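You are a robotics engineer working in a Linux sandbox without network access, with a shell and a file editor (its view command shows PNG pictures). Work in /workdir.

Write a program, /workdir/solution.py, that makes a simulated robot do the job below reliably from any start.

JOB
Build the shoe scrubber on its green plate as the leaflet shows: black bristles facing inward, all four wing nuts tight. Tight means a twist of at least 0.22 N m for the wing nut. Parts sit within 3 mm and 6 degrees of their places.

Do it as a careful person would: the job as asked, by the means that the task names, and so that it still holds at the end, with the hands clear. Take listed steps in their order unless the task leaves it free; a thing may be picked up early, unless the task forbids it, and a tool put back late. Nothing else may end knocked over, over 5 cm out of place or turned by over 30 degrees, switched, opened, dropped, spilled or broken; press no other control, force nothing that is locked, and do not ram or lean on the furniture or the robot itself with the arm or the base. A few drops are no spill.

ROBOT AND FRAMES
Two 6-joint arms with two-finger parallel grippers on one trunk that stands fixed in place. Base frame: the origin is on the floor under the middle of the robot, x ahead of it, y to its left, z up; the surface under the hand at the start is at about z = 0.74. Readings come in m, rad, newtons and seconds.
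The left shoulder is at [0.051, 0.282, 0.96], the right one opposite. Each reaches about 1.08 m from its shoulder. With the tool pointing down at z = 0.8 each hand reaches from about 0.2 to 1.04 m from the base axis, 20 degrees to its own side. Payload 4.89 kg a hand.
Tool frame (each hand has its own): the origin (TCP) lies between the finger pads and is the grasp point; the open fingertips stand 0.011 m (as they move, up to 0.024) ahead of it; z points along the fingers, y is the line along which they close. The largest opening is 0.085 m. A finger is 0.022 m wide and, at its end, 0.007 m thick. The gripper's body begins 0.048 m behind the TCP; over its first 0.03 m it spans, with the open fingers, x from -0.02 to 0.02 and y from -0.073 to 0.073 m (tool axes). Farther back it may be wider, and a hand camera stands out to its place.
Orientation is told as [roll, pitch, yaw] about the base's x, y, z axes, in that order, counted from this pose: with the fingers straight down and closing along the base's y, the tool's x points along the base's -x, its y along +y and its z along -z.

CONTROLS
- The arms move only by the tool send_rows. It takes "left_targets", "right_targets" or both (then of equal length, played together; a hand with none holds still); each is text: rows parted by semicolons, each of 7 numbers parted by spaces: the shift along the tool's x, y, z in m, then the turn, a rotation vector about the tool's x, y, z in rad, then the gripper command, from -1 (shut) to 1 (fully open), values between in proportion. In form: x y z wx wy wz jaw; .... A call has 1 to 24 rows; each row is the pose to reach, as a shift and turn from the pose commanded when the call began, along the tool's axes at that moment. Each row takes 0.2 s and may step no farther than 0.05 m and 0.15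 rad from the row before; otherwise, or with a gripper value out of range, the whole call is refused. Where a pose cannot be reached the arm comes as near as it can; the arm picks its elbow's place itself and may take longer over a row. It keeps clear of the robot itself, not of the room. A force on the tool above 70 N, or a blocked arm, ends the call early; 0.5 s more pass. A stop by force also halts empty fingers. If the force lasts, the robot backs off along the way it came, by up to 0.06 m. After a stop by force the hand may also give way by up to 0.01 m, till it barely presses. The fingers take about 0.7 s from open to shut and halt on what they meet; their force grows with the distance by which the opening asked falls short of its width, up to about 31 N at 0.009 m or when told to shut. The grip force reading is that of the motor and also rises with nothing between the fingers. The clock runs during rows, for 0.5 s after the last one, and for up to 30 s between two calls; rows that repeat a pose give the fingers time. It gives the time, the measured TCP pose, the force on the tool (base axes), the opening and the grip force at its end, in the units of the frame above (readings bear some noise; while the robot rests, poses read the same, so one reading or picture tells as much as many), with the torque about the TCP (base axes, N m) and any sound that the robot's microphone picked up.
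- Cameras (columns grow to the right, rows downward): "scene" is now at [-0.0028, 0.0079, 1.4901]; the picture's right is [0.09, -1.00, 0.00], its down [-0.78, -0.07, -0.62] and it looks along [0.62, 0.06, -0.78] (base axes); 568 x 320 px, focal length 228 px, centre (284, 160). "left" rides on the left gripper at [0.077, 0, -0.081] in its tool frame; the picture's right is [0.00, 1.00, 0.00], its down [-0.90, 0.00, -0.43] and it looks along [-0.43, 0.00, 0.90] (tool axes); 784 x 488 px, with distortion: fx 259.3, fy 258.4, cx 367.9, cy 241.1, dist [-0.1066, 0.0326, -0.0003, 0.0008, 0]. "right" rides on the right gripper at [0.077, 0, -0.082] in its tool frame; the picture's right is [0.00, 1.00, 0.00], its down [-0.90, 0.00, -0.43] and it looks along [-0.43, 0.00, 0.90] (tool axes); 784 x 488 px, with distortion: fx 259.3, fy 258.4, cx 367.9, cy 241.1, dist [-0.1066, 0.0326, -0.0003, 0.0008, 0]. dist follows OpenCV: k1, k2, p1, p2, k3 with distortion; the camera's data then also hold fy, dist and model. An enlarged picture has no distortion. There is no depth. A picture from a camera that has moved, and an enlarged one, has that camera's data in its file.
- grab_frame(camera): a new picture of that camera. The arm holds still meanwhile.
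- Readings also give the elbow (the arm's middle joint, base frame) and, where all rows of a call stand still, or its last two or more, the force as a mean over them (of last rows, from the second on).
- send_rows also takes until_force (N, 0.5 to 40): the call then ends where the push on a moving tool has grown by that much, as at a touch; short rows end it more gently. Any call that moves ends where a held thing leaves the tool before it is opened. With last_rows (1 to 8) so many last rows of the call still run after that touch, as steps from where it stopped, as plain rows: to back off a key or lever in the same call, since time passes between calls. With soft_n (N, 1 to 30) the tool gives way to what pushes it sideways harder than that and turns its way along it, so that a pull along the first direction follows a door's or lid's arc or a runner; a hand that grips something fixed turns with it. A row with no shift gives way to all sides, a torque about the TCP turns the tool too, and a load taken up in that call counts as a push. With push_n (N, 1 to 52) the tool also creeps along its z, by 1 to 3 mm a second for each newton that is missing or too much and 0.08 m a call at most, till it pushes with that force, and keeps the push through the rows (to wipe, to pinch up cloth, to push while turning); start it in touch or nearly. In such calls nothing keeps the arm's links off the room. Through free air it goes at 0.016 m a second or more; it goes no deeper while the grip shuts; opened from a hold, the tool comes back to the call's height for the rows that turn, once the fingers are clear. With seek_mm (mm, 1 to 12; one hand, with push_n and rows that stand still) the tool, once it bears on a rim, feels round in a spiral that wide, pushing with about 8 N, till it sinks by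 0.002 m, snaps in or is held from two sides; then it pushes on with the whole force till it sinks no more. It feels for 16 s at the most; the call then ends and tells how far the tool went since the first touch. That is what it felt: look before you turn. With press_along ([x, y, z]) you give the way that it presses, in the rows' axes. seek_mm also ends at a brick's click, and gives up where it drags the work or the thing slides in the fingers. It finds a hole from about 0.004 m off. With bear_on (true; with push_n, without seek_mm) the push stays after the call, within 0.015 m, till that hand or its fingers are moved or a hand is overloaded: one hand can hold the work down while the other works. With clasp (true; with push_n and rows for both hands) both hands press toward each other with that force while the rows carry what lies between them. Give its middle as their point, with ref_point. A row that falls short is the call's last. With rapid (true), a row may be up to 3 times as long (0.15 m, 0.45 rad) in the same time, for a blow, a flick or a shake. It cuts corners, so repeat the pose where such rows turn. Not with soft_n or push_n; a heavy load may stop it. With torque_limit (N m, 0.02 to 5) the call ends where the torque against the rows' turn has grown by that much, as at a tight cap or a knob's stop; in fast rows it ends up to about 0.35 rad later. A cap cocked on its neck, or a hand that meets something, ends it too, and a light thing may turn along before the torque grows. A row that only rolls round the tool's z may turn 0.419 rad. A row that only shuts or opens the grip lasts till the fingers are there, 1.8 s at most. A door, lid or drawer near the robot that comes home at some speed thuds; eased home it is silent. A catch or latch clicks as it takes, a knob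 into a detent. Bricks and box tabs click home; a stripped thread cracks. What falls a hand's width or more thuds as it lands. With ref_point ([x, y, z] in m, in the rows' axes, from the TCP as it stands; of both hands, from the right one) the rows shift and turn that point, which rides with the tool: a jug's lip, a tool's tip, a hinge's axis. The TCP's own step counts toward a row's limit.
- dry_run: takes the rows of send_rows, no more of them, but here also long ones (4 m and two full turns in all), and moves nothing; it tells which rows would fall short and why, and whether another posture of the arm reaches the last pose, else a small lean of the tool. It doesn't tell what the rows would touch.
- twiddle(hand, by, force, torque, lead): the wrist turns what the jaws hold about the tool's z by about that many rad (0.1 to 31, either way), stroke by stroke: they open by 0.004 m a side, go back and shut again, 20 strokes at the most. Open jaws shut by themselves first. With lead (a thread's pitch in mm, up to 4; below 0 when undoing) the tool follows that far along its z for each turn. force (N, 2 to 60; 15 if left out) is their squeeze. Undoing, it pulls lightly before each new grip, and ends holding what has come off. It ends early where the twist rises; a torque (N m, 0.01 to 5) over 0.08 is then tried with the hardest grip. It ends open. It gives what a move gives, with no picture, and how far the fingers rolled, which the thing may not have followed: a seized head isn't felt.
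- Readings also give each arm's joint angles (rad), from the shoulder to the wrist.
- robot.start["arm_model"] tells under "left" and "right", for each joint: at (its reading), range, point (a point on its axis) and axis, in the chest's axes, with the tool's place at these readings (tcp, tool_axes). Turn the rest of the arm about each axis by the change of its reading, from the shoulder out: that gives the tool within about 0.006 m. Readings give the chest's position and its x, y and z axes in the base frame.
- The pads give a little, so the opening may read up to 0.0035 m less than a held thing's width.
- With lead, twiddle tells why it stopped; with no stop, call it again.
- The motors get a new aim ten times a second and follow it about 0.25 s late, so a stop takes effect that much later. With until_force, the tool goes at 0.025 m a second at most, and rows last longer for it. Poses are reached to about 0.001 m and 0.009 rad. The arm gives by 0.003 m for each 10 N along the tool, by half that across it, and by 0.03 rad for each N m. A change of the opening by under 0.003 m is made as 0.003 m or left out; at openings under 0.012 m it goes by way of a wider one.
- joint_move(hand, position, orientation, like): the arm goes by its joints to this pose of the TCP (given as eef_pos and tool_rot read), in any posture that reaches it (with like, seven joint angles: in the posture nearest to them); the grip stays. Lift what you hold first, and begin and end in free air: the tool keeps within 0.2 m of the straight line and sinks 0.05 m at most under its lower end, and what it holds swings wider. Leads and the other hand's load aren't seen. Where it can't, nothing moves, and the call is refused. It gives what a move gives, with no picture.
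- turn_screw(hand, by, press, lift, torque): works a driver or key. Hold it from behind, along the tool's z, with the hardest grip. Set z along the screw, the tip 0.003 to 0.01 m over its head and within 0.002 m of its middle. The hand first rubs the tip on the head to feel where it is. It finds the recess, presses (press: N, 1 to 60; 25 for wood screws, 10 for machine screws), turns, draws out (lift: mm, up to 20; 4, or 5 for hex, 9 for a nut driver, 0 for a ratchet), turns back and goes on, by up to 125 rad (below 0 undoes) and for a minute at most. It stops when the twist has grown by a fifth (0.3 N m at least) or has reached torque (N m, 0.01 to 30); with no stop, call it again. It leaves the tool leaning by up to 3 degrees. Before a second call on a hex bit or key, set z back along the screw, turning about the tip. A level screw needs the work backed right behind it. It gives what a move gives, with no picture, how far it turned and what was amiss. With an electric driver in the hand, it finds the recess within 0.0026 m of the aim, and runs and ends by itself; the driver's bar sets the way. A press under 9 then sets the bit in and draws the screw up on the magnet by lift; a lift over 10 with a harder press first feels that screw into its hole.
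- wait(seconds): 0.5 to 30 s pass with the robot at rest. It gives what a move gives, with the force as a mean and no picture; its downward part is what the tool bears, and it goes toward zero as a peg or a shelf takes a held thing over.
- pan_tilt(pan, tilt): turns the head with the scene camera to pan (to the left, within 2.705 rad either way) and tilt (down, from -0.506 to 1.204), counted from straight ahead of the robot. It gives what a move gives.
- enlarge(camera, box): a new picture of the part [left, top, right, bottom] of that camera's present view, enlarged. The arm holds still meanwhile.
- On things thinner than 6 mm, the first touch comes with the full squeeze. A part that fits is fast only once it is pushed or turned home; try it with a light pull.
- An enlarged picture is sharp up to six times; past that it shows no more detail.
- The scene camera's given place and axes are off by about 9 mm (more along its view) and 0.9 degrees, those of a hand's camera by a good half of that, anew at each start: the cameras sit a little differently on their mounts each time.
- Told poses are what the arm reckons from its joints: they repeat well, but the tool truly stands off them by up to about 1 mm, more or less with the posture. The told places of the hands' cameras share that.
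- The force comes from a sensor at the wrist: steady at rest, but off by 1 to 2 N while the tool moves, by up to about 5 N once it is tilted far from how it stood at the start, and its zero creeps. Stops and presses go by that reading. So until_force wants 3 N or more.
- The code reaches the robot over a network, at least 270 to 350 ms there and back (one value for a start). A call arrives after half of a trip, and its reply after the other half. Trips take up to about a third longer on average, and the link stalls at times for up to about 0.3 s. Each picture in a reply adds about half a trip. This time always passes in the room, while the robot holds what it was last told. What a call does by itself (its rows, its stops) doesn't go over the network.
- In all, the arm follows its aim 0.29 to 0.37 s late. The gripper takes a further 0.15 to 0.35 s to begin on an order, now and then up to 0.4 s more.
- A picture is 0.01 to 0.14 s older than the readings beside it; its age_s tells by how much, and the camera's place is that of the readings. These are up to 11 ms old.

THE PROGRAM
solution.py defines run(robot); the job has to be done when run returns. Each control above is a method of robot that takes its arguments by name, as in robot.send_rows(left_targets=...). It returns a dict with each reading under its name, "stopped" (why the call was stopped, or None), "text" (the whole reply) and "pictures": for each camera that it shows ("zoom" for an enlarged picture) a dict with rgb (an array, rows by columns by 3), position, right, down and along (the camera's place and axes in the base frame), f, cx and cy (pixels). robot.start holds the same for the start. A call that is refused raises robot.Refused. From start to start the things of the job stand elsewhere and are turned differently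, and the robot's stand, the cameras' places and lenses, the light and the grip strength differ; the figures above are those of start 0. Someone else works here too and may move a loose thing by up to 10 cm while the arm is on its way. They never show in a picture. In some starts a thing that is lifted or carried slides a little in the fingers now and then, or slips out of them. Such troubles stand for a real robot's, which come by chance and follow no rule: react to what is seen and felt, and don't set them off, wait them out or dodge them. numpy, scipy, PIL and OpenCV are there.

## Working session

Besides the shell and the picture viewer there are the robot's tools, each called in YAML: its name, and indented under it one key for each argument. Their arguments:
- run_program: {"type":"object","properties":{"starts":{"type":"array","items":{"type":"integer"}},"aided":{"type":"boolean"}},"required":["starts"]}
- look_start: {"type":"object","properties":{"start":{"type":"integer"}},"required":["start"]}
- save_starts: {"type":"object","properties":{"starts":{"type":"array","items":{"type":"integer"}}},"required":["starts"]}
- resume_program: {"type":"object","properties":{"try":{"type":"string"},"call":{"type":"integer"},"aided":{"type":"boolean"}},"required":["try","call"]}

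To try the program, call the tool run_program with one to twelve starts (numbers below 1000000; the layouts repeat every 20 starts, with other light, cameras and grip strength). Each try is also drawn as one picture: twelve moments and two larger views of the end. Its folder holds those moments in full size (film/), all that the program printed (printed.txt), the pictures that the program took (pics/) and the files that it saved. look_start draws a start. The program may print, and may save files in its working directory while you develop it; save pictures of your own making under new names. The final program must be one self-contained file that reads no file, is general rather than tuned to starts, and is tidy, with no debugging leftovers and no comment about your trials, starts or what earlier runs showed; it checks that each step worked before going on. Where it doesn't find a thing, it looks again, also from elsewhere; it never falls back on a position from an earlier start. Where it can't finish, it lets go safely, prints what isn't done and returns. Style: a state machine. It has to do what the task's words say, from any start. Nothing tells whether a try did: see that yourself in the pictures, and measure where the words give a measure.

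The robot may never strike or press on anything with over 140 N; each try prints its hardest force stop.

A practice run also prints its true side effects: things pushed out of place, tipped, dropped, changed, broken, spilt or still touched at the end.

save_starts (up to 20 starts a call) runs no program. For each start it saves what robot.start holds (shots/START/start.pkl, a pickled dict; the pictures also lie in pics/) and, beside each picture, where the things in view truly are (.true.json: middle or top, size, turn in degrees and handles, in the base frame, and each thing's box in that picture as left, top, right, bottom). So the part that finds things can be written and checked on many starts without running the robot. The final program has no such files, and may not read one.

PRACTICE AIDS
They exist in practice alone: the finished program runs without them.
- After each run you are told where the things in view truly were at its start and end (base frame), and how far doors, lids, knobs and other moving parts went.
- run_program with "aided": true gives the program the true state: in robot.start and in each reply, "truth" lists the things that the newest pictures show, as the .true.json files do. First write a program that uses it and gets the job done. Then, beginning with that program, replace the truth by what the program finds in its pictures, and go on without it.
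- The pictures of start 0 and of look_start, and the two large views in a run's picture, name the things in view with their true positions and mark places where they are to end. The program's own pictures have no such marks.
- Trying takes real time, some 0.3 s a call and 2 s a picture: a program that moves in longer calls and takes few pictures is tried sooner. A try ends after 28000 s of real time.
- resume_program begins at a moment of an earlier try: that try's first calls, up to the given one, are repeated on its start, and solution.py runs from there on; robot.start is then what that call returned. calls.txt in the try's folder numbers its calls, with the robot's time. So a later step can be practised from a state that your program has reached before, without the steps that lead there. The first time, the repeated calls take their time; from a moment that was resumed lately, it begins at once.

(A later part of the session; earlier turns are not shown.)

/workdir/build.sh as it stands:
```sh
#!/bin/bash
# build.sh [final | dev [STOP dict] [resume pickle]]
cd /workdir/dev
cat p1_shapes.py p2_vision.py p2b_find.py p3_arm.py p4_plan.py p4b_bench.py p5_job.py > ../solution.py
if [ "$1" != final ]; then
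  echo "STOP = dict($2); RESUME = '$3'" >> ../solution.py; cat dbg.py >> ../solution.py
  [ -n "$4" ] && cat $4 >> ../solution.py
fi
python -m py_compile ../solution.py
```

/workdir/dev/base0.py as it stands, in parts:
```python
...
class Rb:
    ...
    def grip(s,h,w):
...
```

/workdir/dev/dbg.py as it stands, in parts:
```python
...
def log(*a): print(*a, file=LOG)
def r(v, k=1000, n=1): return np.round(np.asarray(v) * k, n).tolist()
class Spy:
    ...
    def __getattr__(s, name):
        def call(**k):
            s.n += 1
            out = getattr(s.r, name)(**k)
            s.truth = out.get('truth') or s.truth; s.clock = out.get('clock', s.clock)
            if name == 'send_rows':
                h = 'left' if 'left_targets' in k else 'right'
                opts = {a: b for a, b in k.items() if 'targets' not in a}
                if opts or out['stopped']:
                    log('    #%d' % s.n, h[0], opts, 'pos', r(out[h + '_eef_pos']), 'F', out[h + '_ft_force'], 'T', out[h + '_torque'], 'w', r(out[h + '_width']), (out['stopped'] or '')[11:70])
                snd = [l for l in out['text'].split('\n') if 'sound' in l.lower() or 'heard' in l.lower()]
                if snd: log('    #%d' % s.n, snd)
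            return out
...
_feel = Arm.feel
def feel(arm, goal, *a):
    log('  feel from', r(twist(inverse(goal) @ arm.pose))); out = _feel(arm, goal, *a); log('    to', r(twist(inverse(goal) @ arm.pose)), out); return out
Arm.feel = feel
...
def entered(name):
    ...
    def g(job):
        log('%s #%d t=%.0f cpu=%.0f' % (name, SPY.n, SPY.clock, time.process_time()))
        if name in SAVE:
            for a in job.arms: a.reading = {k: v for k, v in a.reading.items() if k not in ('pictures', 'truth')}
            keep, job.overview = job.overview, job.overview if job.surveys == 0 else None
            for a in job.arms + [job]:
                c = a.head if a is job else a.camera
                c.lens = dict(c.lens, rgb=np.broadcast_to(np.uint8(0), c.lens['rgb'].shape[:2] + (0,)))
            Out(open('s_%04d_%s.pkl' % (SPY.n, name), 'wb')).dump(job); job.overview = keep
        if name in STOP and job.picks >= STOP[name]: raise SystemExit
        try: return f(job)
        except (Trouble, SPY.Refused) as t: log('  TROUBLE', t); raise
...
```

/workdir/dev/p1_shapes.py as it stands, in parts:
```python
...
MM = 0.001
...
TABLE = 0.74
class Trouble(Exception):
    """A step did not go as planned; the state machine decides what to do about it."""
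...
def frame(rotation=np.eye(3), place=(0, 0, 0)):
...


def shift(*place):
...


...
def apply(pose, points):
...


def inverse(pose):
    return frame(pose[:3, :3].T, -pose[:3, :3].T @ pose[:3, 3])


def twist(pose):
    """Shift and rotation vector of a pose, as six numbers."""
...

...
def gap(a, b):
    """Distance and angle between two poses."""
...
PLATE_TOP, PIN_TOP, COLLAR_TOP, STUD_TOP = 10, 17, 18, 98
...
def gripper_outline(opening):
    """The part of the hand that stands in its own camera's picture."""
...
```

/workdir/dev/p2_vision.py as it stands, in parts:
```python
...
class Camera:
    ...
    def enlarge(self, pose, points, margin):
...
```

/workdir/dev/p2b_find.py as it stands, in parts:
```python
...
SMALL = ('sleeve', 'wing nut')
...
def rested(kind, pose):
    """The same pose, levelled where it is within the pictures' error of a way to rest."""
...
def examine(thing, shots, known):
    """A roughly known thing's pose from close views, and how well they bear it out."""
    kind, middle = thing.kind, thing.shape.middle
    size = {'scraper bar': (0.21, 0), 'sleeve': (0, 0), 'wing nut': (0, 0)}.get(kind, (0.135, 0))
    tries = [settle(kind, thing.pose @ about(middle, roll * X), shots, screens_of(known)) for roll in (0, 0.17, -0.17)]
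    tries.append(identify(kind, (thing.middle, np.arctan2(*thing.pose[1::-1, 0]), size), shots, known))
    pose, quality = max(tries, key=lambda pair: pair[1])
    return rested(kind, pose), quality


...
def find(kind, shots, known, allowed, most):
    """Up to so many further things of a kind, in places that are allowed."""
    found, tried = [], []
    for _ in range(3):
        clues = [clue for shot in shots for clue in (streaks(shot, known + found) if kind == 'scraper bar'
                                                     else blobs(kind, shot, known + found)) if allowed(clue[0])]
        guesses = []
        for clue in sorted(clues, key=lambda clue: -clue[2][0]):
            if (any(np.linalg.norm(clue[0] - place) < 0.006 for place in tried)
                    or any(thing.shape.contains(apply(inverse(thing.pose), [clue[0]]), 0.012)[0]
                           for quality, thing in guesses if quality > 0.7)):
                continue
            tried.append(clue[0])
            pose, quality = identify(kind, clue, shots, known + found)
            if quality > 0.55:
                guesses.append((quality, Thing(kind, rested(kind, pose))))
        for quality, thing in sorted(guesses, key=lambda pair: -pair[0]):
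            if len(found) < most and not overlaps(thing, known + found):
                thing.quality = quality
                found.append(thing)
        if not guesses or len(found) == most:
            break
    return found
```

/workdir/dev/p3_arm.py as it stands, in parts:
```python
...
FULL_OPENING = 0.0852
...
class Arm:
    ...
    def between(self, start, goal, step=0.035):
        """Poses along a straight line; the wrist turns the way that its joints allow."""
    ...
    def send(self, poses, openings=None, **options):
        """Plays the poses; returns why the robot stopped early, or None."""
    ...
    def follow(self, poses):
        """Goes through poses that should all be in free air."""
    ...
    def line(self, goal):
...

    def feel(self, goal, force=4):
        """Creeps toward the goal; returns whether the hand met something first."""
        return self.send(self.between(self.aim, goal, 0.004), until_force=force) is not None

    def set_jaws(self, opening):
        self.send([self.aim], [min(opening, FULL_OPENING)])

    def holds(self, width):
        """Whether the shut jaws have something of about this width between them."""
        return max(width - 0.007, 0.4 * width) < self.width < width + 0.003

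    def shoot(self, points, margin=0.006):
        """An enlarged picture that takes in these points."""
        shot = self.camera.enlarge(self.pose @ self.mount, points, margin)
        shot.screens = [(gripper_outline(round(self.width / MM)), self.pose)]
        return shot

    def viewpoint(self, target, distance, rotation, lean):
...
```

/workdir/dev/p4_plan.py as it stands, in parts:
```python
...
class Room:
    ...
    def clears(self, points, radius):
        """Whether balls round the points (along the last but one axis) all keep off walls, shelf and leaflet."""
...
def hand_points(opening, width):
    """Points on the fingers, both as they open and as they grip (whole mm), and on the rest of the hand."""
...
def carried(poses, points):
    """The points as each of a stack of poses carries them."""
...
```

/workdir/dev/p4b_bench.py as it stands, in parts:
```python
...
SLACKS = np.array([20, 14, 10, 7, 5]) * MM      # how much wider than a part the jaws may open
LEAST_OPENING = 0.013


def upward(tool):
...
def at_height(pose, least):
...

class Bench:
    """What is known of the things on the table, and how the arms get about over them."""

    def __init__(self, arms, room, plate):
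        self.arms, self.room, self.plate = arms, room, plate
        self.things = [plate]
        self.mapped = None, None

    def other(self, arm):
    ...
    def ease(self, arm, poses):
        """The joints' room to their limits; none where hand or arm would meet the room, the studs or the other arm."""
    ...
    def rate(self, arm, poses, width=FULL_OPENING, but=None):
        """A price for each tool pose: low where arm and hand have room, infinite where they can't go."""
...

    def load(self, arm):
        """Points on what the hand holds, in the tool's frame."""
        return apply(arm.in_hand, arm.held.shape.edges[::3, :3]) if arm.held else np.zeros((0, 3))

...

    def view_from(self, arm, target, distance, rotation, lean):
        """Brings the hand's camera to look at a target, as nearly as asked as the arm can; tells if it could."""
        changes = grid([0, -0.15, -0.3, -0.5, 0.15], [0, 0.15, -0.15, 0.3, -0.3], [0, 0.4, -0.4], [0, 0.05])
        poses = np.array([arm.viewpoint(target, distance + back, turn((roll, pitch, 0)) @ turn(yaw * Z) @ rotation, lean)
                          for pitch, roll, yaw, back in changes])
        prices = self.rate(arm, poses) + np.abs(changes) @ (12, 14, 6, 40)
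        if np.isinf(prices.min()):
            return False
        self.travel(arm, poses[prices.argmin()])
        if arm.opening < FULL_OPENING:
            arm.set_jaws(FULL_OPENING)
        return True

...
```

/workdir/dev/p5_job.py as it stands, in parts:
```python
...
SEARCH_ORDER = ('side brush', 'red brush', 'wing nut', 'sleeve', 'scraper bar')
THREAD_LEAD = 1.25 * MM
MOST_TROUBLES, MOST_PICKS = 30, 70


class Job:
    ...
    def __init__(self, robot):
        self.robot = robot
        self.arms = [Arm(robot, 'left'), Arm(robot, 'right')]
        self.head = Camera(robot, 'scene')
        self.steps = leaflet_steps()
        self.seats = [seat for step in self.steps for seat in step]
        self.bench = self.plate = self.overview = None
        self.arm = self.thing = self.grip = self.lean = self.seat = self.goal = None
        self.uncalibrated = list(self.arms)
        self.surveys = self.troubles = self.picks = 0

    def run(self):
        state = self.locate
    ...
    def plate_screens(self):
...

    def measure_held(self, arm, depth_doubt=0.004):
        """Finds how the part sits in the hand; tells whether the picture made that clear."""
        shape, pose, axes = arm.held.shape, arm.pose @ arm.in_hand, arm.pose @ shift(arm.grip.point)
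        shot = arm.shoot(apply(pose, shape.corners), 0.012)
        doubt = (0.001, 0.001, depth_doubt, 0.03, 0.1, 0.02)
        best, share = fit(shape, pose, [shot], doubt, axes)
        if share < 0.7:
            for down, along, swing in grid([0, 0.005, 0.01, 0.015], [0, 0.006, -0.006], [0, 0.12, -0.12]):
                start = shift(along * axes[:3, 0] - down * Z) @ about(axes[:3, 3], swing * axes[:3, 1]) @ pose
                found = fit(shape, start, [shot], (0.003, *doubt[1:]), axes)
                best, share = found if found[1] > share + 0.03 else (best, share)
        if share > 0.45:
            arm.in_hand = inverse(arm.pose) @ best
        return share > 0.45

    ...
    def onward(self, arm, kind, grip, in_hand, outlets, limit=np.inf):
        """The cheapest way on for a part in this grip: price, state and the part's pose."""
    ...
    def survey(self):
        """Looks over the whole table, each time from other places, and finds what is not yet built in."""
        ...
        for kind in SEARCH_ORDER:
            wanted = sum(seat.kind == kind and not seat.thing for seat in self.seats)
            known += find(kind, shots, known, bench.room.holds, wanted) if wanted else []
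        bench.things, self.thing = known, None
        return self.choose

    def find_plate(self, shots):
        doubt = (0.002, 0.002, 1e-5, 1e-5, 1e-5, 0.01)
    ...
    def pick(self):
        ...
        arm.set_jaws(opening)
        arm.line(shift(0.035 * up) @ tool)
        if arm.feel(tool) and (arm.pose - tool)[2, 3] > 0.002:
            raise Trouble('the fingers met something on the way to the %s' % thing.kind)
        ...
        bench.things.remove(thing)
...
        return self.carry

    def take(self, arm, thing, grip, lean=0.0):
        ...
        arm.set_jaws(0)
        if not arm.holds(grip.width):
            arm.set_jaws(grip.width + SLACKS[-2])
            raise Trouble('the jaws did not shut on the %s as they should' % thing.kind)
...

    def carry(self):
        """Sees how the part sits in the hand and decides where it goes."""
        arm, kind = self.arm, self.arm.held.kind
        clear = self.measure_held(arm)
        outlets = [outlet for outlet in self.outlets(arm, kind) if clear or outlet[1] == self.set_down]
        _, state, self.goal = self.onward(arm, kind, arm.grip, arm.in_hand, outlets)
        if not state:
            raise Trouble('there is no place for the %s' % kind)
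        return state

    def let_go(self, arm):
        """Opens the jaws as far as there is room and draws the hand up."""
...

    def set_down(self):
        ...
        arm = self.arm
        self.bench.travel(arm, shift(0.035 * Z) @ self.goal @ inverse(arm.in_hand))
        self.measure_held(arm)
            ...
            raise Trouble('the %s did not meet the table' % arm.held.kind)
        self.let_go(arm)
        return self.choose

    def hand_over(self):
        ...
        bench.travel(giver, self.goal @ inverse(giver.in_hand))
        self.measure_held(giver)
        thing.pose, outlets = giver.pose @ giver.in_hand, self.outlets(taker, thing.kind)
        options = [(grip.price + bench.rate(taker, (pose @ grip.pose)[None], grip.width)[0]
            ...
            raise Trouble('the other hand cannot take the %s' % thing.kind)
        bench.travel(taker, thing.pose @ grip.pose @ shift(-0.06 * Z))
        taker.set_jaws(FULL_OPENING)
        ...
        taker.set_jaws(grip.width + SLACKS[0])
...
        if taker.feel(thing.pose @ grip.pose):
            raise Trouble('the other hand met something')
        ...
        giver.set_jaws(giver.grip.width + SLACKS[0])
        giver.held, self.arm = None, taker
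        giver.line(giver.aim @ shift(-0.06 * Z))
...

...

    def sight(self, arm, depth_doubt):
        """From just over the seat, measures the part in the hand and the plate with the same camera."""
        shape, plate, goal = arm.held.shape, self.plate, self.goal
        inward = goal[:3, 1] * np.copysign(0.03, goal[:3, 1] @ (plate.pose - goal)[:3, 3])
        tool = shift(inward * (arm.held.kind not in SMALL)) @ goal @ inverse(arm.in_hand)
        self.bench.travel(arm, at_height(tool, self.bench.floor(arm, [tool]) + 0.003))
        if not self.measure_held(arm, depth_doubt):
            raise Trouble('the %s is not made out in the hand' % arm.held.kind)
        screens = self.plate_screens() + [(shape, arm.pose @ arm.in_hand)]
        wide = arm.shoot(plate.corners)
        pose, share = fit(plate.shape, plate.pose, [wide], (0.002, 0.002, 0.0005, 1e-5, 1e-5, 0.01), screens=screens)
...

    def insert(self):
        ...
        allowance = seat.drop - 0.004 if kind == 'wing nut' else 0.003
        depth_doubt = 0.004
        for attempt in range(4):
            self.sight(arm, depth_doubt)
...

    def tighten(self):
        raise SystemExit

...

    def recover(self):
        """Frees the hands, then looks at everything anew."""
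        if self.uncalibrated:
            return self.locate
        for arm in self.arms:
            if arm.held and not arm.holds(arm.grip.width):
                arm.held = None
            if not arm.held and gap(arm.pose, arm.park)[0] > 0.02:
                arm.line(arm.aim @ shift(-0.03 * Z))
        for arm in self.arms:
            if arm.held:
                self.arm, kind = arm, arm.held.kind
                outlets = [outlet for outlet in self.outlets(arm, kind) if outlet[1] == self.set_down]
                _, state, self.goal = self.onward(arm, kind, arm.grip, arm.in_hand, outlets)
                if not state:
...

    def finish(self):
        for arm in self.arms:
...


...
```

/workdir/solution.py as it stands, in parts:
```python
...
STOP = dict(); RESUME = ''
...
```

```bash
cd /workdir && grep -n "passed its limit" runs/014_start1/log.txt | head -1; n=$(grep -n "passed its limit" runs/014_start1/log.txt | head -1 | cut -d: -f1); sed -n "$((n-32)),$((n+12))p" runs/014_start1/log.txt | cut -c1-190
```

```text
718:    #672 l {} pos [359.4, 12.3, 856.8] F [-0.7, 1.3, 1.1] T [0.08, 0.1, 0.02] w 4.0 row 20 (left hand): the force on the tool passed its limit 
    side brush q 0.86 at [671.0, -181.0, 765.0] tilt 0 err [-0.5, -0.9, 0.5] true tilt 0
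    wing nut q 0.92 at [471.0, -366.0, 748.0] tilt 90 err [-0.5, -2.0, -0.5] true tilt 90
    wing nut q 0.89 at [517.0, -426.0, 747.0] tilt 90 err [-0.6, -1.2, -0.7] true tilt 90
    wing nut q 0.82 at [449.0, -291.0, 748.0] tilt 90 err [-0.3, -1.4, -0.2] true tilt 90
    wing nut q 0.75 at [489.0, -206.0, 748.0] tilt 92 err [-0.6, -1.2, -0.4] true tilt 95
    sleeve q 0.92 at [469.0, 312.0, 754.0] tilt 0 err [-0.9, -1.0, -0.8] true tilt 0
    sleeve q 0.91 at [523.0, 282.0, 763.0] tilt 0 err [0.0, -1.0, -0.6] true tilt 0
    sleeve q 0.91 at [409.0, 262.0, 755.0] tilt 0 err [-0.4, -1.3, -0.4] true tilt 0
    sleeve q 0.90 at [408.0, 182.0, 755.0] tilt 0 err [-0.5, -1.8, -0.2] true tilt 0
    scraper bar q 0.92 at [357.0, 3.0, 758.0] tilt 0 err [0.2, -1.3, 0.9] true tilt 0
choose #653 t=1346 cpu=246
  plan scraper bar [357.0, 3.0, 758.0] price 9.9 left  tool z [-0.0, 0.0, -1.0] lean 0
inspect #653 t=1346 cpu=247
  examine scraper bar q 0.91 moved 1.0 at [356.0, 2.0, 757.0] tilt 8 err [-0.6, -2.4, 0.4] true tilt 0
  plan scraper bar [356.0, 2.0, 757.0] price 10.5 left  tool z [0.06, 0.12, -0.99] lean 0
pick #658 t=1385 cpu=248
  jaws 85.2 84.8
  settle scraper bar q 0.93 moved [-0.4, -0.3, -0.1] at [356.0, 1.0, 757.0] tilt 7 err [-0.9, -2.6, 0.3] true tilt 0
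  jaws 24.0 24.4
  feel from [-0.2, 0.1, -35.2, -0.7, 3.6, -5.4]
    #664 l {'until_force': 4} pos [333.3, 11.7, 779.2] F [-0.9, -0.1, 0.5] T [0.04, -0.13, -0.02] w 24.4 
    to [-0.0, -0.2, 0.9, -0.7, 3.6, -5.4] False
  jaws 0 4.0
carry #666 t=1401 cpu=248
  held True share 0.90 off [-0.2, -0.8, 1.4, -5.8, 20.5, -5.2] w 4.0 at [356.0, 1.0, 812.0] tilt 8 err [0.7, -0.5, -3.2] true tilt 7
insert #667 t=1401 cpu=248
  held True share 0.92 off [0.6, -0.1, -0.1, -7.1, 45.6, -2.2] w 4.0 at [553.0, 6.0, 832.0] tilt 2 err [0.0, -0.3, -2.7] true tilt 1
  plate share 0.59 moved [1.8] [0.9, -0.0, -0.0] at [607.0, 5.0, 785.0] tilt 19 err [7.8, -1.5, -3.8] true tilt 0
  plate share 0.35 moved [0.0] [0.1, -0.1, -0.0] at [607.0, 5.0, 785.0] tilt 19 err [7.9, -1.6, -3.8] true tilt 0
  TROUBLE the scraper bar has slid too far in the fingers
recover #671 t=1407 cpu=249
set_down #671 t=1407 cpu=249
    #672 l {} pos [359.4, 12.3, 856.8] F [-0.7, 1.3, 1.1] T [0.08, 0.1, 0.02] w 4.0 row 20 (left hand): the force on the tool passed its limit 
  TROUBLE stopped in row 20 (left hand): the force on the tool passed its limit at 140 N (the readings are from after the stop); the commanded pose is now the measured one
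  TROUBLE stopped in row 20 (left hand): the force on the tool passed its limit at 140 N (the readings are from after the stop); the commanded pose is now the measured one
recover #672 t=1414 cpu=249
set_down #672 t=1414 cpu=249
    #673 l {} pos [360.5, 11.3, 856.6] F [-0.9, -1.3, 2.1] T [0.03, 0.11, 0.0] w 4.0 row 2 (left hand): the force on the tool passed its limit a
  TROUBLE stopped in row 2 (left hand): the force on the tool passed its limit at 98 N (the readings are from after the stop); the commanded pose is now the measured one
  TROUBLE stopped in row 2 (left hand): the force on the tool passed its limit at 98 N (the readings are from after the stop); the commanded pose is now the measured one
recover #673 t=1416 cpu=249
set_down #673 t=1416 cpu=249
    #674 l {} pos [361.1, 11.3, 856.6] F [-2.1, -1.8, 1.3] T [0.0, 0.07, 0.0] w 4.0 row 2 (left hand): the force on the tool passed its limit a
  TROUBLE stopped in row 2 (left hand): the force on the tool passed its limit at 96 N (the readings are from after the stop); the commanded pose is now the measured one
  TROUBLE stopped in row 2 (left hand): the force on the tool passed its limit at 96 N (the readings are from after the stop); the commanded pose is now the measured one
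```

View /workdir/runs/014_start1/film.png

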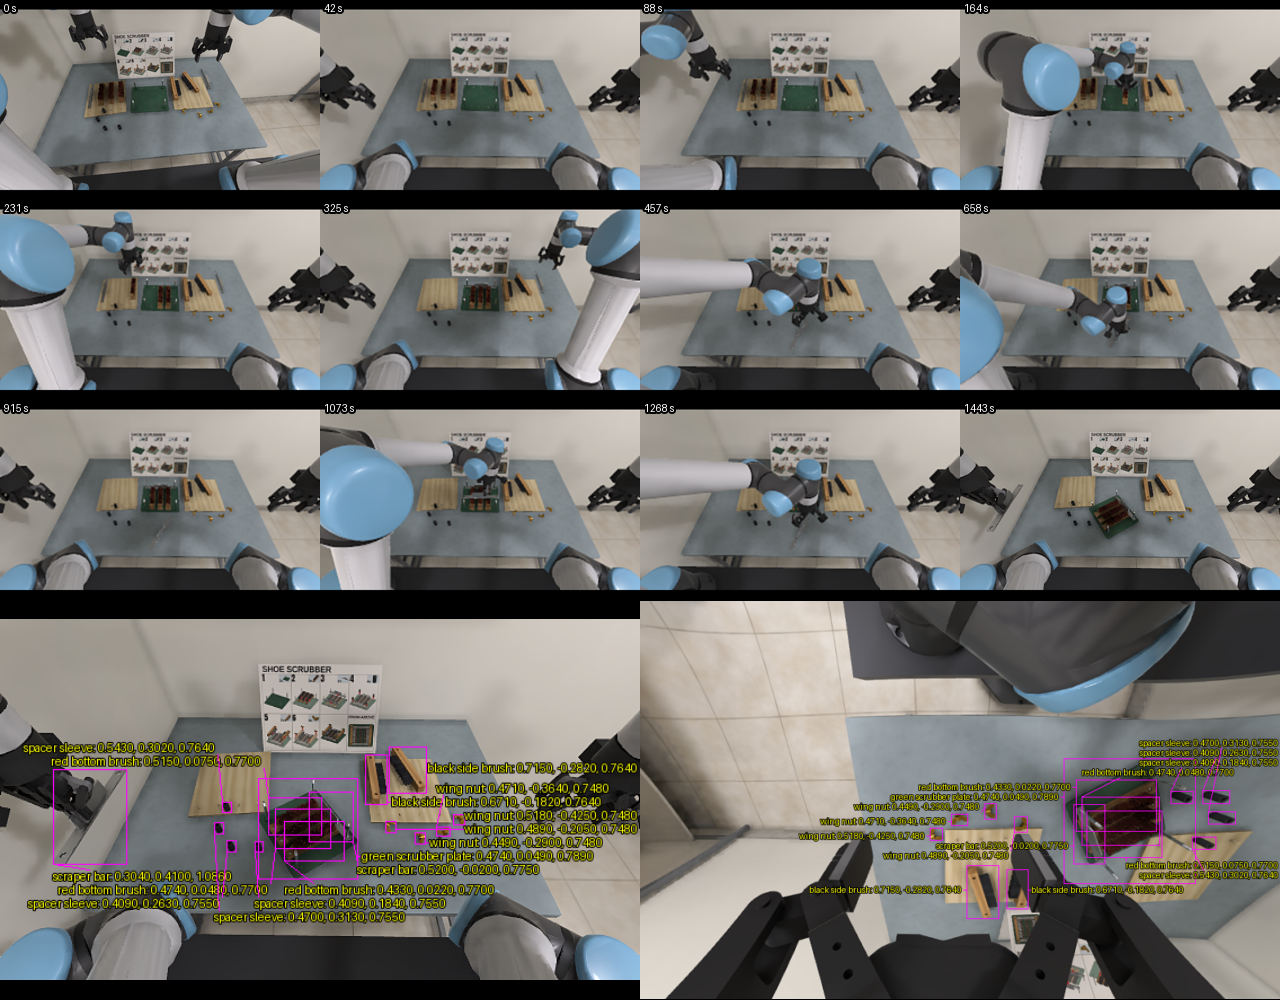

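```bash
cd /workdir/dev && python - <<'E'
s=open('p1_shapes.py').read()
s=s.replace('''def inverse(pose):
    return frame(pose[:3, :3].T, -pose[:3, :3].T @ pose[:3, 3])
''','''def inverse(pose):
    return np.linalg.inv(pose)
''')
open('p1_shapes.py','w').write(s)

s=open('p2b_find.py').read()
s=s.replace("""    pose, quality = max(tries, key=lambda pair: pair[1])
    return rested(kind, pose), quality
""","""    tries = [(rested(kind, pose), quality) for pose, quality in tries if quality > 0]
    return max(tries, key=lambda pair: pair[1] + 0.04 * (pair[0][2, 2] > 0.9999), default=(thing.pose, 0))
""")
open('p2b_find.py','w').write(s)

s=open('p3_arm.py').read()
a=s.index("    def feel"); b=s.index("    def set_jaws")
s=s[:a]+'''    def feel(self, *goals, force=4):
        """Creeps through the goals; tells whether the hand met something first."""
        poses = [pose for a, b in zip((self.aim, *goals), goals) for pose in self.between(a, b, 0.005)]
        return self.send(poses, until_force=force) is not None

'''+s[b:]
s=s.replace('''    def holds(self, width):
        """Whether the shut jaws have something of about this width between them."""
        return max(width - 0.007, 0.4 * width) < self.width < width + 0.003

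''','')
s=s.replace('''    def shoot(self, points, margin=0.006):
        """An enlarged picture that takes in these points."""
        shot = self.camera.enlarge(self.pose @ self.mount, points, margin)
        shot.screens = [(gripper_outline(round(self.width / MM)), self.pose)]
''','''    def shoot(self, points, margin=0.006):
        """An enlarged picture that takes in these points; the fingers and what they hold screen part of it."""
        shot = self.camera.enlarge(self.pose @ self.mount, points, margin)
        shot.screens = [(gripper_outline(round(self.width / MM)), self.pose)]
        shot.screens += [(self.held.shape, self.pose @ self.in_hand)] if self.held else []
''')
open('p3_arm.py','w').write(s)

s=open('p4b_bench.py').read()
s=s.replace("LEAST_OPENING = 0.013\n","LEAST_OPENING = 0.013\nOVER_ALL = TABLE + (STUD_TOP + 25) * MM      # hand and load pass over everything from this height up\n")
a=s.index("    def load(self"); b=s.index("    def view_from")
s=s[:a]+'''    def crossing(self, arm, stops):
        """Poses over all things from above the first stop to above the last; None if the arm can't take them."""
        def through(poses):
            return np.array([poses[0]] + [pose for a, b in zip(poses, poses[1:]) if sum(gap(a, b)) > 1e-4
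                                          for pose in arm.between(a, b)])
        floor = max(overhead(arm, pose)[2, 3] for pose in through([shift(-Z) @ stop for stop in stops]))
        poses = through([at_height(stop, floor) for stop in stops])
        if np.all(self.ease(arm, poses[1:]) > 0) and self.room.clears(carried(poses[1:], load_of(arm)), 0.005).all():
            return list(poses)
        return None

    def travel(self, arm, goal, alone=True):
        """Goes up, across and, by feel, down to the goal; the other arm makes way first."""
        if alone:
            self.park(self.other(arm))
        start, middle = arm.aim, (self.plate.pose[0, 3] - 0.2, 0.15 * arm.side, TABLE + 0.2)
        for stops in ([], [frame(goal[:3, :3], start[:3, 3])], [frame(start[:3, :3], goal[:3, 3])],
                      [frame(start[:3, :3], middle), frame(goal[:3, :3], middle)]):
            poses = self.crossing(arm, [start, *stops, goal])
            if poses:
                break
        else:
            raise Trouble('there is no free way for the %s arm' % arm.name)
        low = overhead(arm, goal)
        arm.follow(arm.between(start, poses[0]) + poses[1:] + arm.between(poses[-1], low))
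        if low[2, 3] > goal[2, 3] + MM and arm.feel(goal, force=6):
            raise Trouble('the %s hand met something on its way down' % arm.name)

    def park(self, arm):
        if gap(arm.pose, arm.park)[0] > 0.02:
            self.travel(arm, arm.park, alone=False)

'''+s[b:]
s=s.replace('''class Bench:''','''def load_of(arm):
    """Points on what the hand holds, in the tool's frame."""
    return apply(arm.in_hand, arm.held.shape.corners) if arm.held else np.zeros((0, 3))


def overhead(arm, pose):
    """The pose, raised if need be till hand and load are over all things."""
    size = round(arm.width / MM)
    lowest = apply(pose, np.vstack([*hand_points(size, size), load_of(arm)]))[:, 2].min()
    return shift(max(0, OVER_ALL - lowest) * Z) @ pose


class Bench:''')
s=s.replace("""        floor = max(overhead(arm, pose)[2, 3] for pose in through([shift(-Z) @ stop for stop in stops]))
""","""        floor = max(overhead(arm, frame(pose[:3, :3]))[2, 3] for pose in through(stops))
""")
s=s.replace("        if arm.opening < FULL_OPENING:\n","        if not arm.held and arm.opening < FULL_OPENING:\n")
s=s.replace("        prices = self.rate(arm, poses) + np.abs(changes) @ (12, 14, 6, 40)","        prices = self.rate(arm, poses) + np.abs(changes) @ (12, 14, 6, 40)")
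open('p4b_bench.py','w').write(s)

s=open('p5_job.py').read()
s=s.replace("""        shot = arm.shoot(apply(pose, shape.corners), 0.012)
""","""        shot = arm.shoot(apply(pose, shape.corners), 0.012)
        shot.screens.pop()
""")
s=s.replace("        return self.choose\n\n    def find_plate","        return self.carry if self.arm and self.arm.held else self.choose\n\n    def find_plate")
s=s.replace("""            wanted = sum(seat.kind == kind and not seat.thing for seat in self.seats)
""","""            wanted = (sum(seat.kind == kind and not seat.thing for seat in self.seats)
                      - sum(arm.held.kind == kind for arm in self.arms if arm.held))
""")
s=s.replace("bench.things, self.thing = known, None","bench.things = known")
s=s.replace("""        arm.line(shift(0.035 * up) @ tool)
        if arm.feel(tool) and""","""        if arm.feel(shift(0.04 * up) @ tool, tool) and""")
s=s.replace("""        arm.line(at_height(arm.aim, bench.floor(arm, [arm.pose])))
        return self.carry
""","""        self.regrip = False
        if arm.feel(shift(0.015 * Z) @ arm.aim, force=12):
            raise Trouble('the %s does not come free' % thing.kind)
        return self.carry
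""")
s=s.replace("        if not arm.holds(grip.width):\n","        if not max(grip.width - 0.005, 0.4 * grip.width) < arm.width < grip.width + 0.003:\n")
s=s.replace("        self.surveys = self.troubles = self.picks = 0\n","        self.surveys = self.troubles = self.picks = 0\n        self.regrip = False\n")
a=s.index("    def carry(self)"); b=s.index("    def let_go")
s=s[:a]+'''    def carry(self):
        """Decides where the part in the hand goes."""
        arm, kind = self.arm, self.arm.held.kind
        outlets = [outlet for outlet in self.outlets(arm, kind) if not self.regrip or outlet[1] == self.set_down]
        _, state, self.goal = self.onward(arm, kind, arm.grip, arm.in_hand, outlets)
        if not state:
            raise Trouble('there is no place for the %s' % kind)
        return state

'''+s[b:]
a=s.index("        self.bench.travel(arm, shift(0.035 * Z) @ self.goal"); b=s.index("        self.let_go(arm)\n        return self.choose")
s=s[:a]+'''        self.bench.travel(arm, overhead(arm, self.goal @ inverse(arm.in_hand)))
        self.measure_held(arm)
        tool = self.goal @ inverse(arm.in_hand)
        arm.line(at_height(tool, arm.aim[2, 3] - 0.01))
        if not arm.feel(shift(-0.012 * Z) @ tool) or (arm.pose - tool)[2, 3] > 0.03:
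            raise Trouble('the %s did not meet the table' % arm.held.kind)
'''+s[b:]
s=s.replace("""        self.measure_held(giver)
""","""        self.regrip = True
        self.measure_held(giver)
""")
s=s.replace("bench.travel(taker, thing.pose @ grip.pose @ shift(-0.06 * Z))","bench.travel(taker, thing.pose @ grip.pose @ shift(-0.06 * Z), alone=False)")
s=s.replace("""        taker.line(thing.pose @ grip.pose @ shift(-0.03 * Z))
        if taker.feel(thing.pose @ grip.pose):""","""        if taker.feel(thing.pose @ grip.pose @ shift(-0.04 * Z), thing.pose @ grip.pose):""")
s=s.replace("giver.held, self.arm = None, taker","giver.held, self.arm, self.regrip = None, taker, False")
s=s.replace("""        tool = shift(inward * (arm.held.kind not in SMALL)) @ goal @ inverse(arm.in_hand)
        self.bench.travel(arm, at_height(tool, self.bench.floor(arm, [tool]) + 0.003))
        if not self.measure_held(arm, depth_doubt):
""","""        self.bench.travel(arm, overhead(arm, shift(inward * (arm.held.kind not in SMALL)) @ goal @ inverse(arm.in_hand)))
        if not self.measure_held(arm):
            self.regrip = True
""").replace("def sight(self, arm, depth_doubt)","def sight(self, arm)").replace("shape, plate, goal = arm.held.shape, self.plate, self.goal","plate, goal = self.plate, self.goal")
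s=s.replace("screens = self.plate_screens() + [(shape, arm.pose @ arm.in_hand)]\n        wide = arm.shoot(plate.corners)","wide, screens = arm.shoot(plate.corners), self.plate_screens()")
s=s.replace("def measure_held(self, arm, depth_doubt=0.004)","def measure_held(self, arm)").replace("(0.001, 0.001, depth_doubt,","(0.001, 0.001, 0.004,")
a=s.index("        depth_doubt = 0.004\n"); b=s.index("    def tighten")
s=s[:a]+'''        for _ in range(3):
            self.sight(arm)
            tool = self.goal @ inverse(arm.in_hand)
            if np.isinf(self.bench.rate(arm, tool[None], arm.grip.width)[0]):
                break
            arm.line(overhead(arm, tool))
            for force in (4, 8):
                touched = arm.feel(shift(-0.004 * Z) @ tool, force=force)
                left = (arm.pose - tool)[2, 3]
                if not allowance < left < seat.drop - 0.006:
                    break
            if touched and left < allowance and kind == 'wing nut' and arm.width > NOTHING:
                return self.tighten
            if (touched and left < allowance) or arm.width < NOTHING or arm.feel(overhead(arm, arm.aim), force=10):
                self.let_go(arm)
                return self.verify
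        self.regrip = True
        raise Trouble('the %s does not go home' % kind)

'''+s[b:]
s=s.replace("THREAD_LEAD = 1.25 * MM\n","THREAD_LEAD = 1.25 * MM\nNOTHING = 1.5 * MM      # shut jaws that read less hold nothing\n")
a=s.index("    def recover"); b=s.index("    def finish")
s=s[:a]+'''    def recover(self):
        """Brings the hands clear by feel, then looks at everything anew."""
        if self.uncalibrated:
            return self.locate
        for arm in sorted(self.arms, key=lambda arm: bool(arm.held)):
            if arm.width < NOTHING:
                arm.held = None
            if not arm.held and gap(arm.pose, arm.park)[0] > 0.02:
                arm.feel(arm.aim @ shift(-0.03 * Z), force=10)
            if arm.feel(overhead(arm, arm.aim), force=12) and arm.held:
                self.let_go(arm)
        return self.survey

'''+s[b:]
open('p5_job.py','w').write(s)
s=open('dbg.py').read()
s=s.replace("""def feel(arm, goal, *a):
    log('  feel from', r(twist(inverse(goal) @ arm.pose))); out = _feel(arm, goal, *a); log('    to', r(twist(inverse(goal) @ arm.pose)), out); return out""","""def feel(arm, *goals, **k):
    a = r(twist(inverse(goals[-1]) @ arm.pose)); out = _feel(arm, *goals, **k); log('  feel from', a, 'to', r(twist(inverse(goals[-1]) @ arm.pose)), out, r(arm.force, 1)); return out""")
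s=s.replace("if opts or out['stopped']:","if set(opts) - {'until_force'} or (out['stopped'] and 'as much as was asked' not in out['stopped']):")
s=s.replace("if name in STOP and job.picks >= STOP[name]: raise SystemExit","if name in STOP:\n            STOP[name] -= 1\n            if STOP[name] < 0: raise SystemExit")
open('dbg.py','w').write(s)
E
cd ..; ./build.sh dev "recover=3"
```

```text
(no output)
```

run_program:
  starts: [0,1,5,7,12,2]
  aided: true

```text
start 0: the program ran to its end; ended at 538 s after 218 calls; force stops 0; side effects: none; picture: runs/015_start0/film.png
truly, at the start (base frame, m): green scrubber plate middle [0.612, 0.112, 0.789], turned -92.0 degrees; red bottom brush middle [0.672, 0.282, 0.769], turned -90.0 degrees; red bottom brush middle [0.672, 0.346, 0.769], turned -90.0 degrees; red bottom brush middle [0.672, 0.41, 0.769], turned -90.0 degrees; scraper bar middle [0.708, 0.513, 0.765], turned 21.0 degrees; black side brush middle [0.672, -0.08, 0.764], turned -90.0 degrees; scraper bar middle [0.67, -0.27, 0.766], turned 0.0 degrees; black side brush middle [0.671, -0.188, 0.764], turned 75.0 degrees; spacer sleeve middle [0.359, 0.348, 0.755], turned -157.0 degrees; spacer sleeve middle [0.473, 0.358, 0.755], turned 9.0 degrees; spacer sleeve middle [0.466, 0.313, 0.755], turned -103.0 degrees; spacer sleeve middle [0.535, 0.394, 0.764], turned -105.0 degrees; wing nut middle [0.495, -0.203, 0.748], turned 13.0 degrees; wing nut middle [0.474, -0.14, 0.748], turned 91.0 degrees; wing nut middle [0.527, -0.327, 0.748], turned 149.0 degrees; wing nut middle [0.449, -0.258, 0.748], turned 109.0 degrees
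truly, at the end (base frame, m): green scrubber plate middle [0.612, 0.112, 0.789], turned -92.0 degrees; red bottom brush middle [0.672, 0.282, 0.769], turned -90.0 degrees; red bottom brush middle [0.612, 0.111, 0.77], turned -92.0 degrees; red bottom brush middle [0.61, 0.062, 0.77], turned -92.0 degrees; scraper bar middle [0.708, 0.513, 0.765], turned 21.0 degrees; black side brush middle [0.672, -0.08, 0.764], turned -90.0 degrees; scraper bar middle [0.67, -0.27, 0.766], turned 0.0 degrees; black side brush middle [0.671, -0.188, 0.764], turned 75.0 degrees; spacer sleeve middle [0.359, 0.348, 0.755], turned -157.0 degrees; spacer sleeve middle [0.473, 0.358, 0.755], turned 9.0 degrees; spacer sleeve middle [0.466, 0.313, 0.755], turned -103.0 degrees; spacer sleeve middle [0.535, 0.394, 0.764], turned -106.0 degrees; wing nut middle [0.495, -0.203, 0.748], turned 13.0 degrees; wing nut middle [0.474, -0.14, 0.748], turned 91.0 degrees; wing nut middle [0.527, -0.327, 0.748], turned 149.0 degrees; wing nut middle [0.449, -0.258, 0.748], turned 109.0 degrees
red brush built in
insert: stopped in row 4 (left hand): the held thing left the tool; the commanded pose is now the measured one
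insert: the red brush does not go home
insert: the red brush does not go home
red brush built in
choose: no red brush is in sight

start 1: the program ran to its end; ended at 597 s after 253 calls; force stops 0; side effects: ss bar0 is still touched; picture: runs/015_start1/film.png
truly, at the start (base frame, m): green scrubber plate middle [0.61, 0.006, 0.789], turned -91.0 degrees; red bottom brush middle [0.683, 0.193, 0.769], turned -85.0 degrees; red bottom brush middle [0.678, 0.257, 0.769], turned -85.0 degrees; red bottom brush middle [0.673, 0.32, 0.769], turned -85.0 degrees; scraper bar middle [0.665, 0.39, 0.766], turned 5.0 degrees; black side brush middle [0.672, -0.18, 0.764], turned -90.0 degrees; scraper bar middle [0.759, -0.431, 0.746], turned -179.0 degrees; black side brush middle [0.715, -0.28, 0.764], turned 107.0 degrees; spacer sleeve middle [0.523, 0.283, 0.764], turned 166.0 degrees; spacer sleeve middle [0.409, 0.184, 0.755], turned 164.0 degrees; spacer sleeve middle [0.409, 0.263, 0.755], turned -107.0 degrees; spacer sleeve middle [0.47, 0.313, 0.755], turned -5.0 degrees; wing nut middle [0.49, -0.205, 0.748], turned -33.0 degrees; wing nut middle [0.449, -0.29, 0.748], turned -168.0 degrees; wing nut middle [0.518, -0.425, 0.748], turned -146.0 degrees; wing nut middle [0.471, -0.364, 0.748], turned 108.0 degrees
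truly, at the end (base frame, m): green scrubber plate middle [0.61, 0.006, 0.789], turned -91.0 degrees; red bottom brush middle [0.608, -0.045, 0.77], turned -91.0 degrees; red bottom brush middle [0.611, 0.056, 0.77], turned -92.0 degrees; red bottom brush middle [0.61, 0.005, 0.77], turned -91.0 degrees; scraper bar middle [0.557, 0.006, 0.88], turned -91.0 degrees; black side brush middle [0.672, -0.18, 0.764], turned -90.0 degrees; scraper bar middle [0.759, -0.431, 0.746], turned -179.0 degrees; black side brush middle [0.715, -0.28, 0.764], turned 107.0 degrees; spacer sleeve middle [0.523, 0.283, 0.764], turned 166.0 degrees; spacer sleeve middle [0.409, 0.184, 0.755], turned 164.0 degrees; spacer sleeve middle [0.409, 0.263, 0.755], turned -107.0 degrees; spacer sleeve middle [0.47, 0.313, 0.755], turned -5.0 degrees; wing nut middle [0.49, -0.205, 0.748], turned -33.0 degrees; wing nut middle [0.449, -0.29, 0.748], turned -168.0 degrees; wing nut middle [0.518, -0.425, 0.748], turned -146.0 degrees; wing nut middle [0.471, -0.364, 0.748], turned 108.0 degrees
red brush built in
red brush built in
pick: the red brush has moved
red brush built in
insert: the scraper bar does not go home
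insert: the scraper bar does not go home
insert: the scraper bar does not go home

start 5: the program ran to its end; ended at 1099 s after 479 calls; force stops 0; side effects: ss nut0 is still touched; picture: runs/015_start5/film.png
truly, at the start (base frame, m): green scrubber plate middle [0.735, -0.046, 0.789], turned -91.0 degrees; red bottom brush middle [0.778, 0.133, 0.769], turned -86.0 degrees; red bottom brush middle [0.774, 0.197, 0.769], turned -86.0 degrees; red bottom brush middle [0.769, 0.261, 0.769], turned -86.0 degrees; scraper bar middle [0.847, 0.357, 0.766], turned -160.0 degrees; black side brush middle [0.772, -0.245, 0.764], turned -102.0 degrees; scraper bar middle [0.77, -0.42, 0.766], turned 0.0 degrees; black side brush middle [0.872, -0.366, 0.764], turned 91.0 degrees; spacer sleeve middle [0.582, 0.196, 0.749], turned 93.0 degrees; spacer sleeve middle [0.664, 0.296, 0.764], turned -175.0 degrees; spacer sleeve middle [0.582, 0.176, 0.749], turned 98.0 degrees; spacer sleeve middle [0.636, 0.128, 0.764], turned -86.0 degrees; wing nut middle [0.57, -0.284, 0.748], turned -92.0 degrees; wing nut middle [0.553, -0.456, 0.748], turned 46.0 degrees; wing nut middle [0.534, -0.228, 0.748], turned -81.0 degrees; wing nut middle [0.612, -0.46, 0.748], turned -176.0 degrees
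truly, at the end (base frame, m): green scrubber plate middle [0.735, -0.046, 0.789], turned -91.0 degrees; red bottom brush middle [0.735, -0.096, 0.77], turned -91.0 degrees; red bottom brush middle [0.736, 0.004, 0.77], turned -91.0 degrees; red bottom brush middle [0.735, -0.045, 0.77], turned -91.0 degrees; scraper bar middle [0.818, -0.047, 0.775], turned 89.0 degrees; black side brush middle [0.737, 0.033, 0.807], turned -91.0 degrees; scraper bar middle [0.653, -0.044, 0.775], turned 89.0 degrees; black side brush middle [0.734, -0.125, 0.807], turned 89.0 degrees; spacer sleeve middle [0.651, -0.137, 0.777], turned 96.0 degrees; spacer sleeve middle [0.82, 0.046, 0.777], turned 169.0 degrees; spacer sleeve middle [0.817, -0.14, 0.777], turned 141.0 degrees; spacer sleeve middle [0.655, 0.048, 0.777], turned -85.0 degrees; wing nut middle [0.651, -0.138, 0.84], turned 14.0 degrees; wing nut middle [0.553, -0.456, 0.748], turned 46.0 degrees; wing nut middle [0.534, -0.228, 0.748], turned -81.0 degrees; wing nut middle [0.612, -0.46, 0.748], turned -176.0 degrees
red brush built in
pick: the red brush has moved
red brush built in
red brush built in
scraper bar built in
scraper bar built in
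sleeve built in
sleeve built in
sleeve built in
sleeve built in
side brush built in
side brush built in

start 7: the program ran to its end; ended at 776 s after 323 calls; force stops 0; side effects: ss sleeve3 is still touched; picture: runs/015_start7/film.png
truly, at the start (base frame, m): green scrubber plate middle [0.797, 0.059, 0.789], turned -87.0 degrees; red bottom brush middle [0.822, 0.232, 0.769], turned -90.0 degrees; red bottom brush middle [0.822, 0.296, 0.769], turned -90.0 degrees; red bottom brush middle [0.918, 0.347, 0.769], turned 86.0 degrees; scraper bar middle [0.863, 0.428, 0.766], turned 174.0 degrees; black side brush middle [0.822, -0.13, 0.764], turned -90.0 degrees; scraper bar middle [0.844, -0.33, 0.766], turned -155.0 degrees; black side brush middle [0.822, -0.22, 0.764], turned -90.0 degrees; spacer sleeve middle [0.715, 0.362, 0.764], turned -78.0 degrees; spacer sleeve middle [0.703, 0.402, 0.764], turned 110.0 degrees; spacer sleeve middle [0.589, 0.409, 0.755], turned -138.0 degrees; spacer sleeve middle [0.629, 0.434, 0.755], turned 178.0 degrees; wing nut middle [0.618, -0.238, 0.748], turned -178.0 degrees; wing nut middle [0.587, -0.138, 0.748], turned -114.0 degrees; wing nut middle [0.612, -0.196, 0.748], turned 29.0 degrees; wing nut middle [0.685, -0.231, 0.757], turned 15.0 degrees
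truly, at the end (base frame, m): green scrubber plate middle [0.797, 0.059, 0.789], turned -87.0 degrees; red bottom brush middle [0.799, 0.009, 0.77], turned -87.0 degrees; red bottom brush middle [0.797, 0.059, 0.77], turned -87.0 degrees; red bottom brush middle [0.794, 0.109, 0.77], turned 93.0 degrees; scraper bar middle [0.714, 0.055, 0.775], turned -87.0 degrees; black side brush middle [0.822, -0.13, 0.764], turned -90.0 degrees; scraper bar middle [0.88, 0.063, 0.775], turned 93.0 degrees; black side brush middle [0.822, -0.22, 0.764], turned -90.0 degrees; spacer sleeve middle [0.715, 0.362, 0.764], turned -79.0 degrees; spacer sleeve middle [0.703, 0.402, 0.764], turned 110.0 degrees; spacer sleeve middle [0.589, 0.409, 0.755], turned -138.0 degrees; spacer sleeve middle [0.711, 0.148, 0.877], turned 148.0 degrees; wing nut middle [0.618, -0.238, 0.748], turned -178.0 degrees; wing nut middle [0.587, -0.138, 0.748], turned -114.0 degrees; wing nut middle [0.612, -0.196, 0.748], turned 29.0 degrees; wing nut middle [0.687, -0.23, 0.757], turned 15.0 degrees
red brush built in
red brush built in
insert: the red brush does not go home
survey: stopped in row 8 (left hand): the held thing left the tool; the commanded pose is now the measured one
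red brush built in
scraper bar built in
insert: stopped in row 8 (left hand): the held thing left the tool; the commanded pose is now the measured one
scraper bar built in
insert: the sleeve does not go home

start 12: the program ran to its end; ended at 1129 s after 478 calls; force stops 0; side effects: ss nut1 is still touched; picture: runs/015_start12/film.png
truly, at the start (base frame, m): green scrubber plate middle [0.687, 0.051, 0.789], turned -91.0 degrees; red bottom brush middle [0.724, 0.233, 0.769], turned -89.0 degrees; red bottom brush middle [0.723, 0.297, 0.769], turned -89.0 degrees; red bottom brush middle [0.722, 0.361, 0.769], turned -89.0 degrees; scraper bar middle [0.607, 0.493, 0.746], turned -178.0 degrees; black side brush middle [0.722, -0.13, 0.764], turned -90.0 degrees; scraper bar middle [0.766, -0.317, 0.766], turned 163.0 degrees; black side brush middle [0.722, -0.22, 0.764], turned -90.0 degrees; spacer sleeve middle [0.396, 0.23, 0.755], turned 65.0 degrees; spacer sleeve middle [0.579, 0.386, 0.764], turned -43.0 degrees; spacer sleeve middle [0.576, 0.337, 0.764], turned 98.0 degrees; spacer sleeve middle [0.476, 0.375, 0.755], turned 166.0 degrees; wing nut middle [0.534, -0.117, 0.747], turned -43.0 degrees; wing nut middle [0.49, -0.178, 0.748], turned -30.0 degrees; wing nut middle [0.564, -0.21, 0.757], turned 107.0 degrees; wing nut middle [0.564, -0.374, 0.748], turned 53.0 degrees
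truly, at the end (base frame, m): green scrubber plate middle [0.687, 0.051, 0.789], turned -91.0 degrees; red bottom brush middle [0.686, 0.051, 0.77], turned -91.0 degrees; red bottom brush middle [0.688, 0.101, 0.77], turned -91.0 degrees; red bottom brush middle [0.686, 0.0, 0.77], turned -91.0 degrees; scraper bar middle [0.77, 0.05, 0.775], turned 89.0 degrees; black side brush middle [0.686, -0.028, 0.807], turned 89.0 degrees; scraper bar middle [0.604, 0.053, 0.775], turned -91.0 degrees; black side brush middle [0.688, 0.131, 0.807], turned -91.0 degrees; spacer sleeve middle [0.606, 0.145, 0.777], turned -83.0 degrees; spacer sleeve middle [0.771, 0.143, 0.777], turned 52.0 degrees; spacer sleeve middle [0.603, -0.041, 0.777], turned 127.0 degrees; wing nut middle [0.534, -0.117, 0.747], turned -43.0 degrees; wing nut middle [0.605, 0.145, 0.84], turned -17.0 degrees; wing nut middle [0.565, -0.213, 0.757], turned 107.0 degrees; wing nut middle [0.564, -0.374, 0.748], turned 53.0 degrees; bottom brush board middle [0.693, 0.33, 0.75], turned -89.0 degrees
red brush built in
red brush built in
pick: the red brush has moved
red brush built in
insert: the scraper bar does not go home
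scraper bar built in
scraper bar built in
sleeve built in
sleeve built in
sleeve built in
sleeve built in
side brush built in
side brush built in

start 2: the program ran to its end; ended at 863 s after 368 calls; force stops 0; side effects: ss nut3 is still touched; picture: runs/015_start2/film.png
truly, at the start (base frame, m): green scrubber plate middle [0.691, 0.067, 0.789], turned 3.0 degrees; red bottom brush middle [0.772, 0.232, 0.769], turned -90.0 degrees; red bottom brush middle [0.772, 0.296, 0.769], turned -90.0 degrees; red bottom brush middle [0.772, 0.36, 0.769], turned -90.0 degrees; scraper bar middle [0.831, 0.442, 0.766], turned 179.0 degrees; black side brush middle [0.772, -0.13, 0.764], turned -90.0 degrees; scraper bar middle [0.797, -0.338, 0.766], turned -158.0 degrees; black side brush middle [0.85, -0.222, 0.764], turned -106.0 degrees; spacer sleeve middle [0.483, 0.243, 0.755], turned 23.0 degrees; spacer sleeve middle [0.558, 0.273, 0.755], turned 150.0 degrees; spacer sleeve middle [0.571, 0.409, 0.749], turned 96.0 degrees; spacer sleeve middle [0.605, 0.335, 0.764], turned -160.0 degrees; wing nut middle [0.554, -0.128, 0.748], turned -166.0 degrees; wing nut middle [0.554, -0.316, 0.748], turned -145.0 degrees; wing nut middle [0.619, -0.24, 0.757], turned -125.0 degrees; wing nut middle [0.63, -0.313, 0.76], turned 0.0 degrees
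truly, at the end (base frame, m): green scrubber plate middle [0.691, 0.067, 0.789], turned 3.0 degrees; red bottom brush middle [0.741, 0.069, 0.77], turned -177.0 degrees; red bottom brush middle [0.69, 0.067, 0.77], turned -177.0 degrees; red bottom brush middle [0.641, 0.064, 0.77], turned -177.0 degrees; scraper bar middle [0.686, 0.149, 0.775], turned -177.0 degrees; black side brush middle [0.77, 0.071, 0.807], turned -177.0 degrees; scraper bar middle [0.695, -0.016, 0.775], turned -177.0 degrees; black side brush middle [0.612, 0.063, 0.807], turned 3.0 degrees; spacer sleeve middle [0.603, -0.021, 0.777], turned -4.0 degrees; spacer sleeve middle [0.78, 0.155, 0.777], turned 143.0 degrees; spacer sleeve middle [0.788, -0.01, 0.777], turned 117.0 degrees; spacer sleeve middle [0.594, 0.145, 0.777], turned -171.0 degrees; wing nut middle [0.554, -0.128, 0.748], turned -166.0 degrees; wing nut middle [0.554, -0.316, 0.748], turned -145.0 degrees; wing nut middle [0.617, -0.242, 0.757], turned -125.0 degrees; wing nut middle [0.603, -0.021, 0.84], turned 19.0 degrees
red brush built in
red brush built in
red brush built in
scraper bar built in
scraper bar built in
sleeve built in
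sleeve built in
sleeve built in
sleeve built in
side brush built in
side brush built in
```

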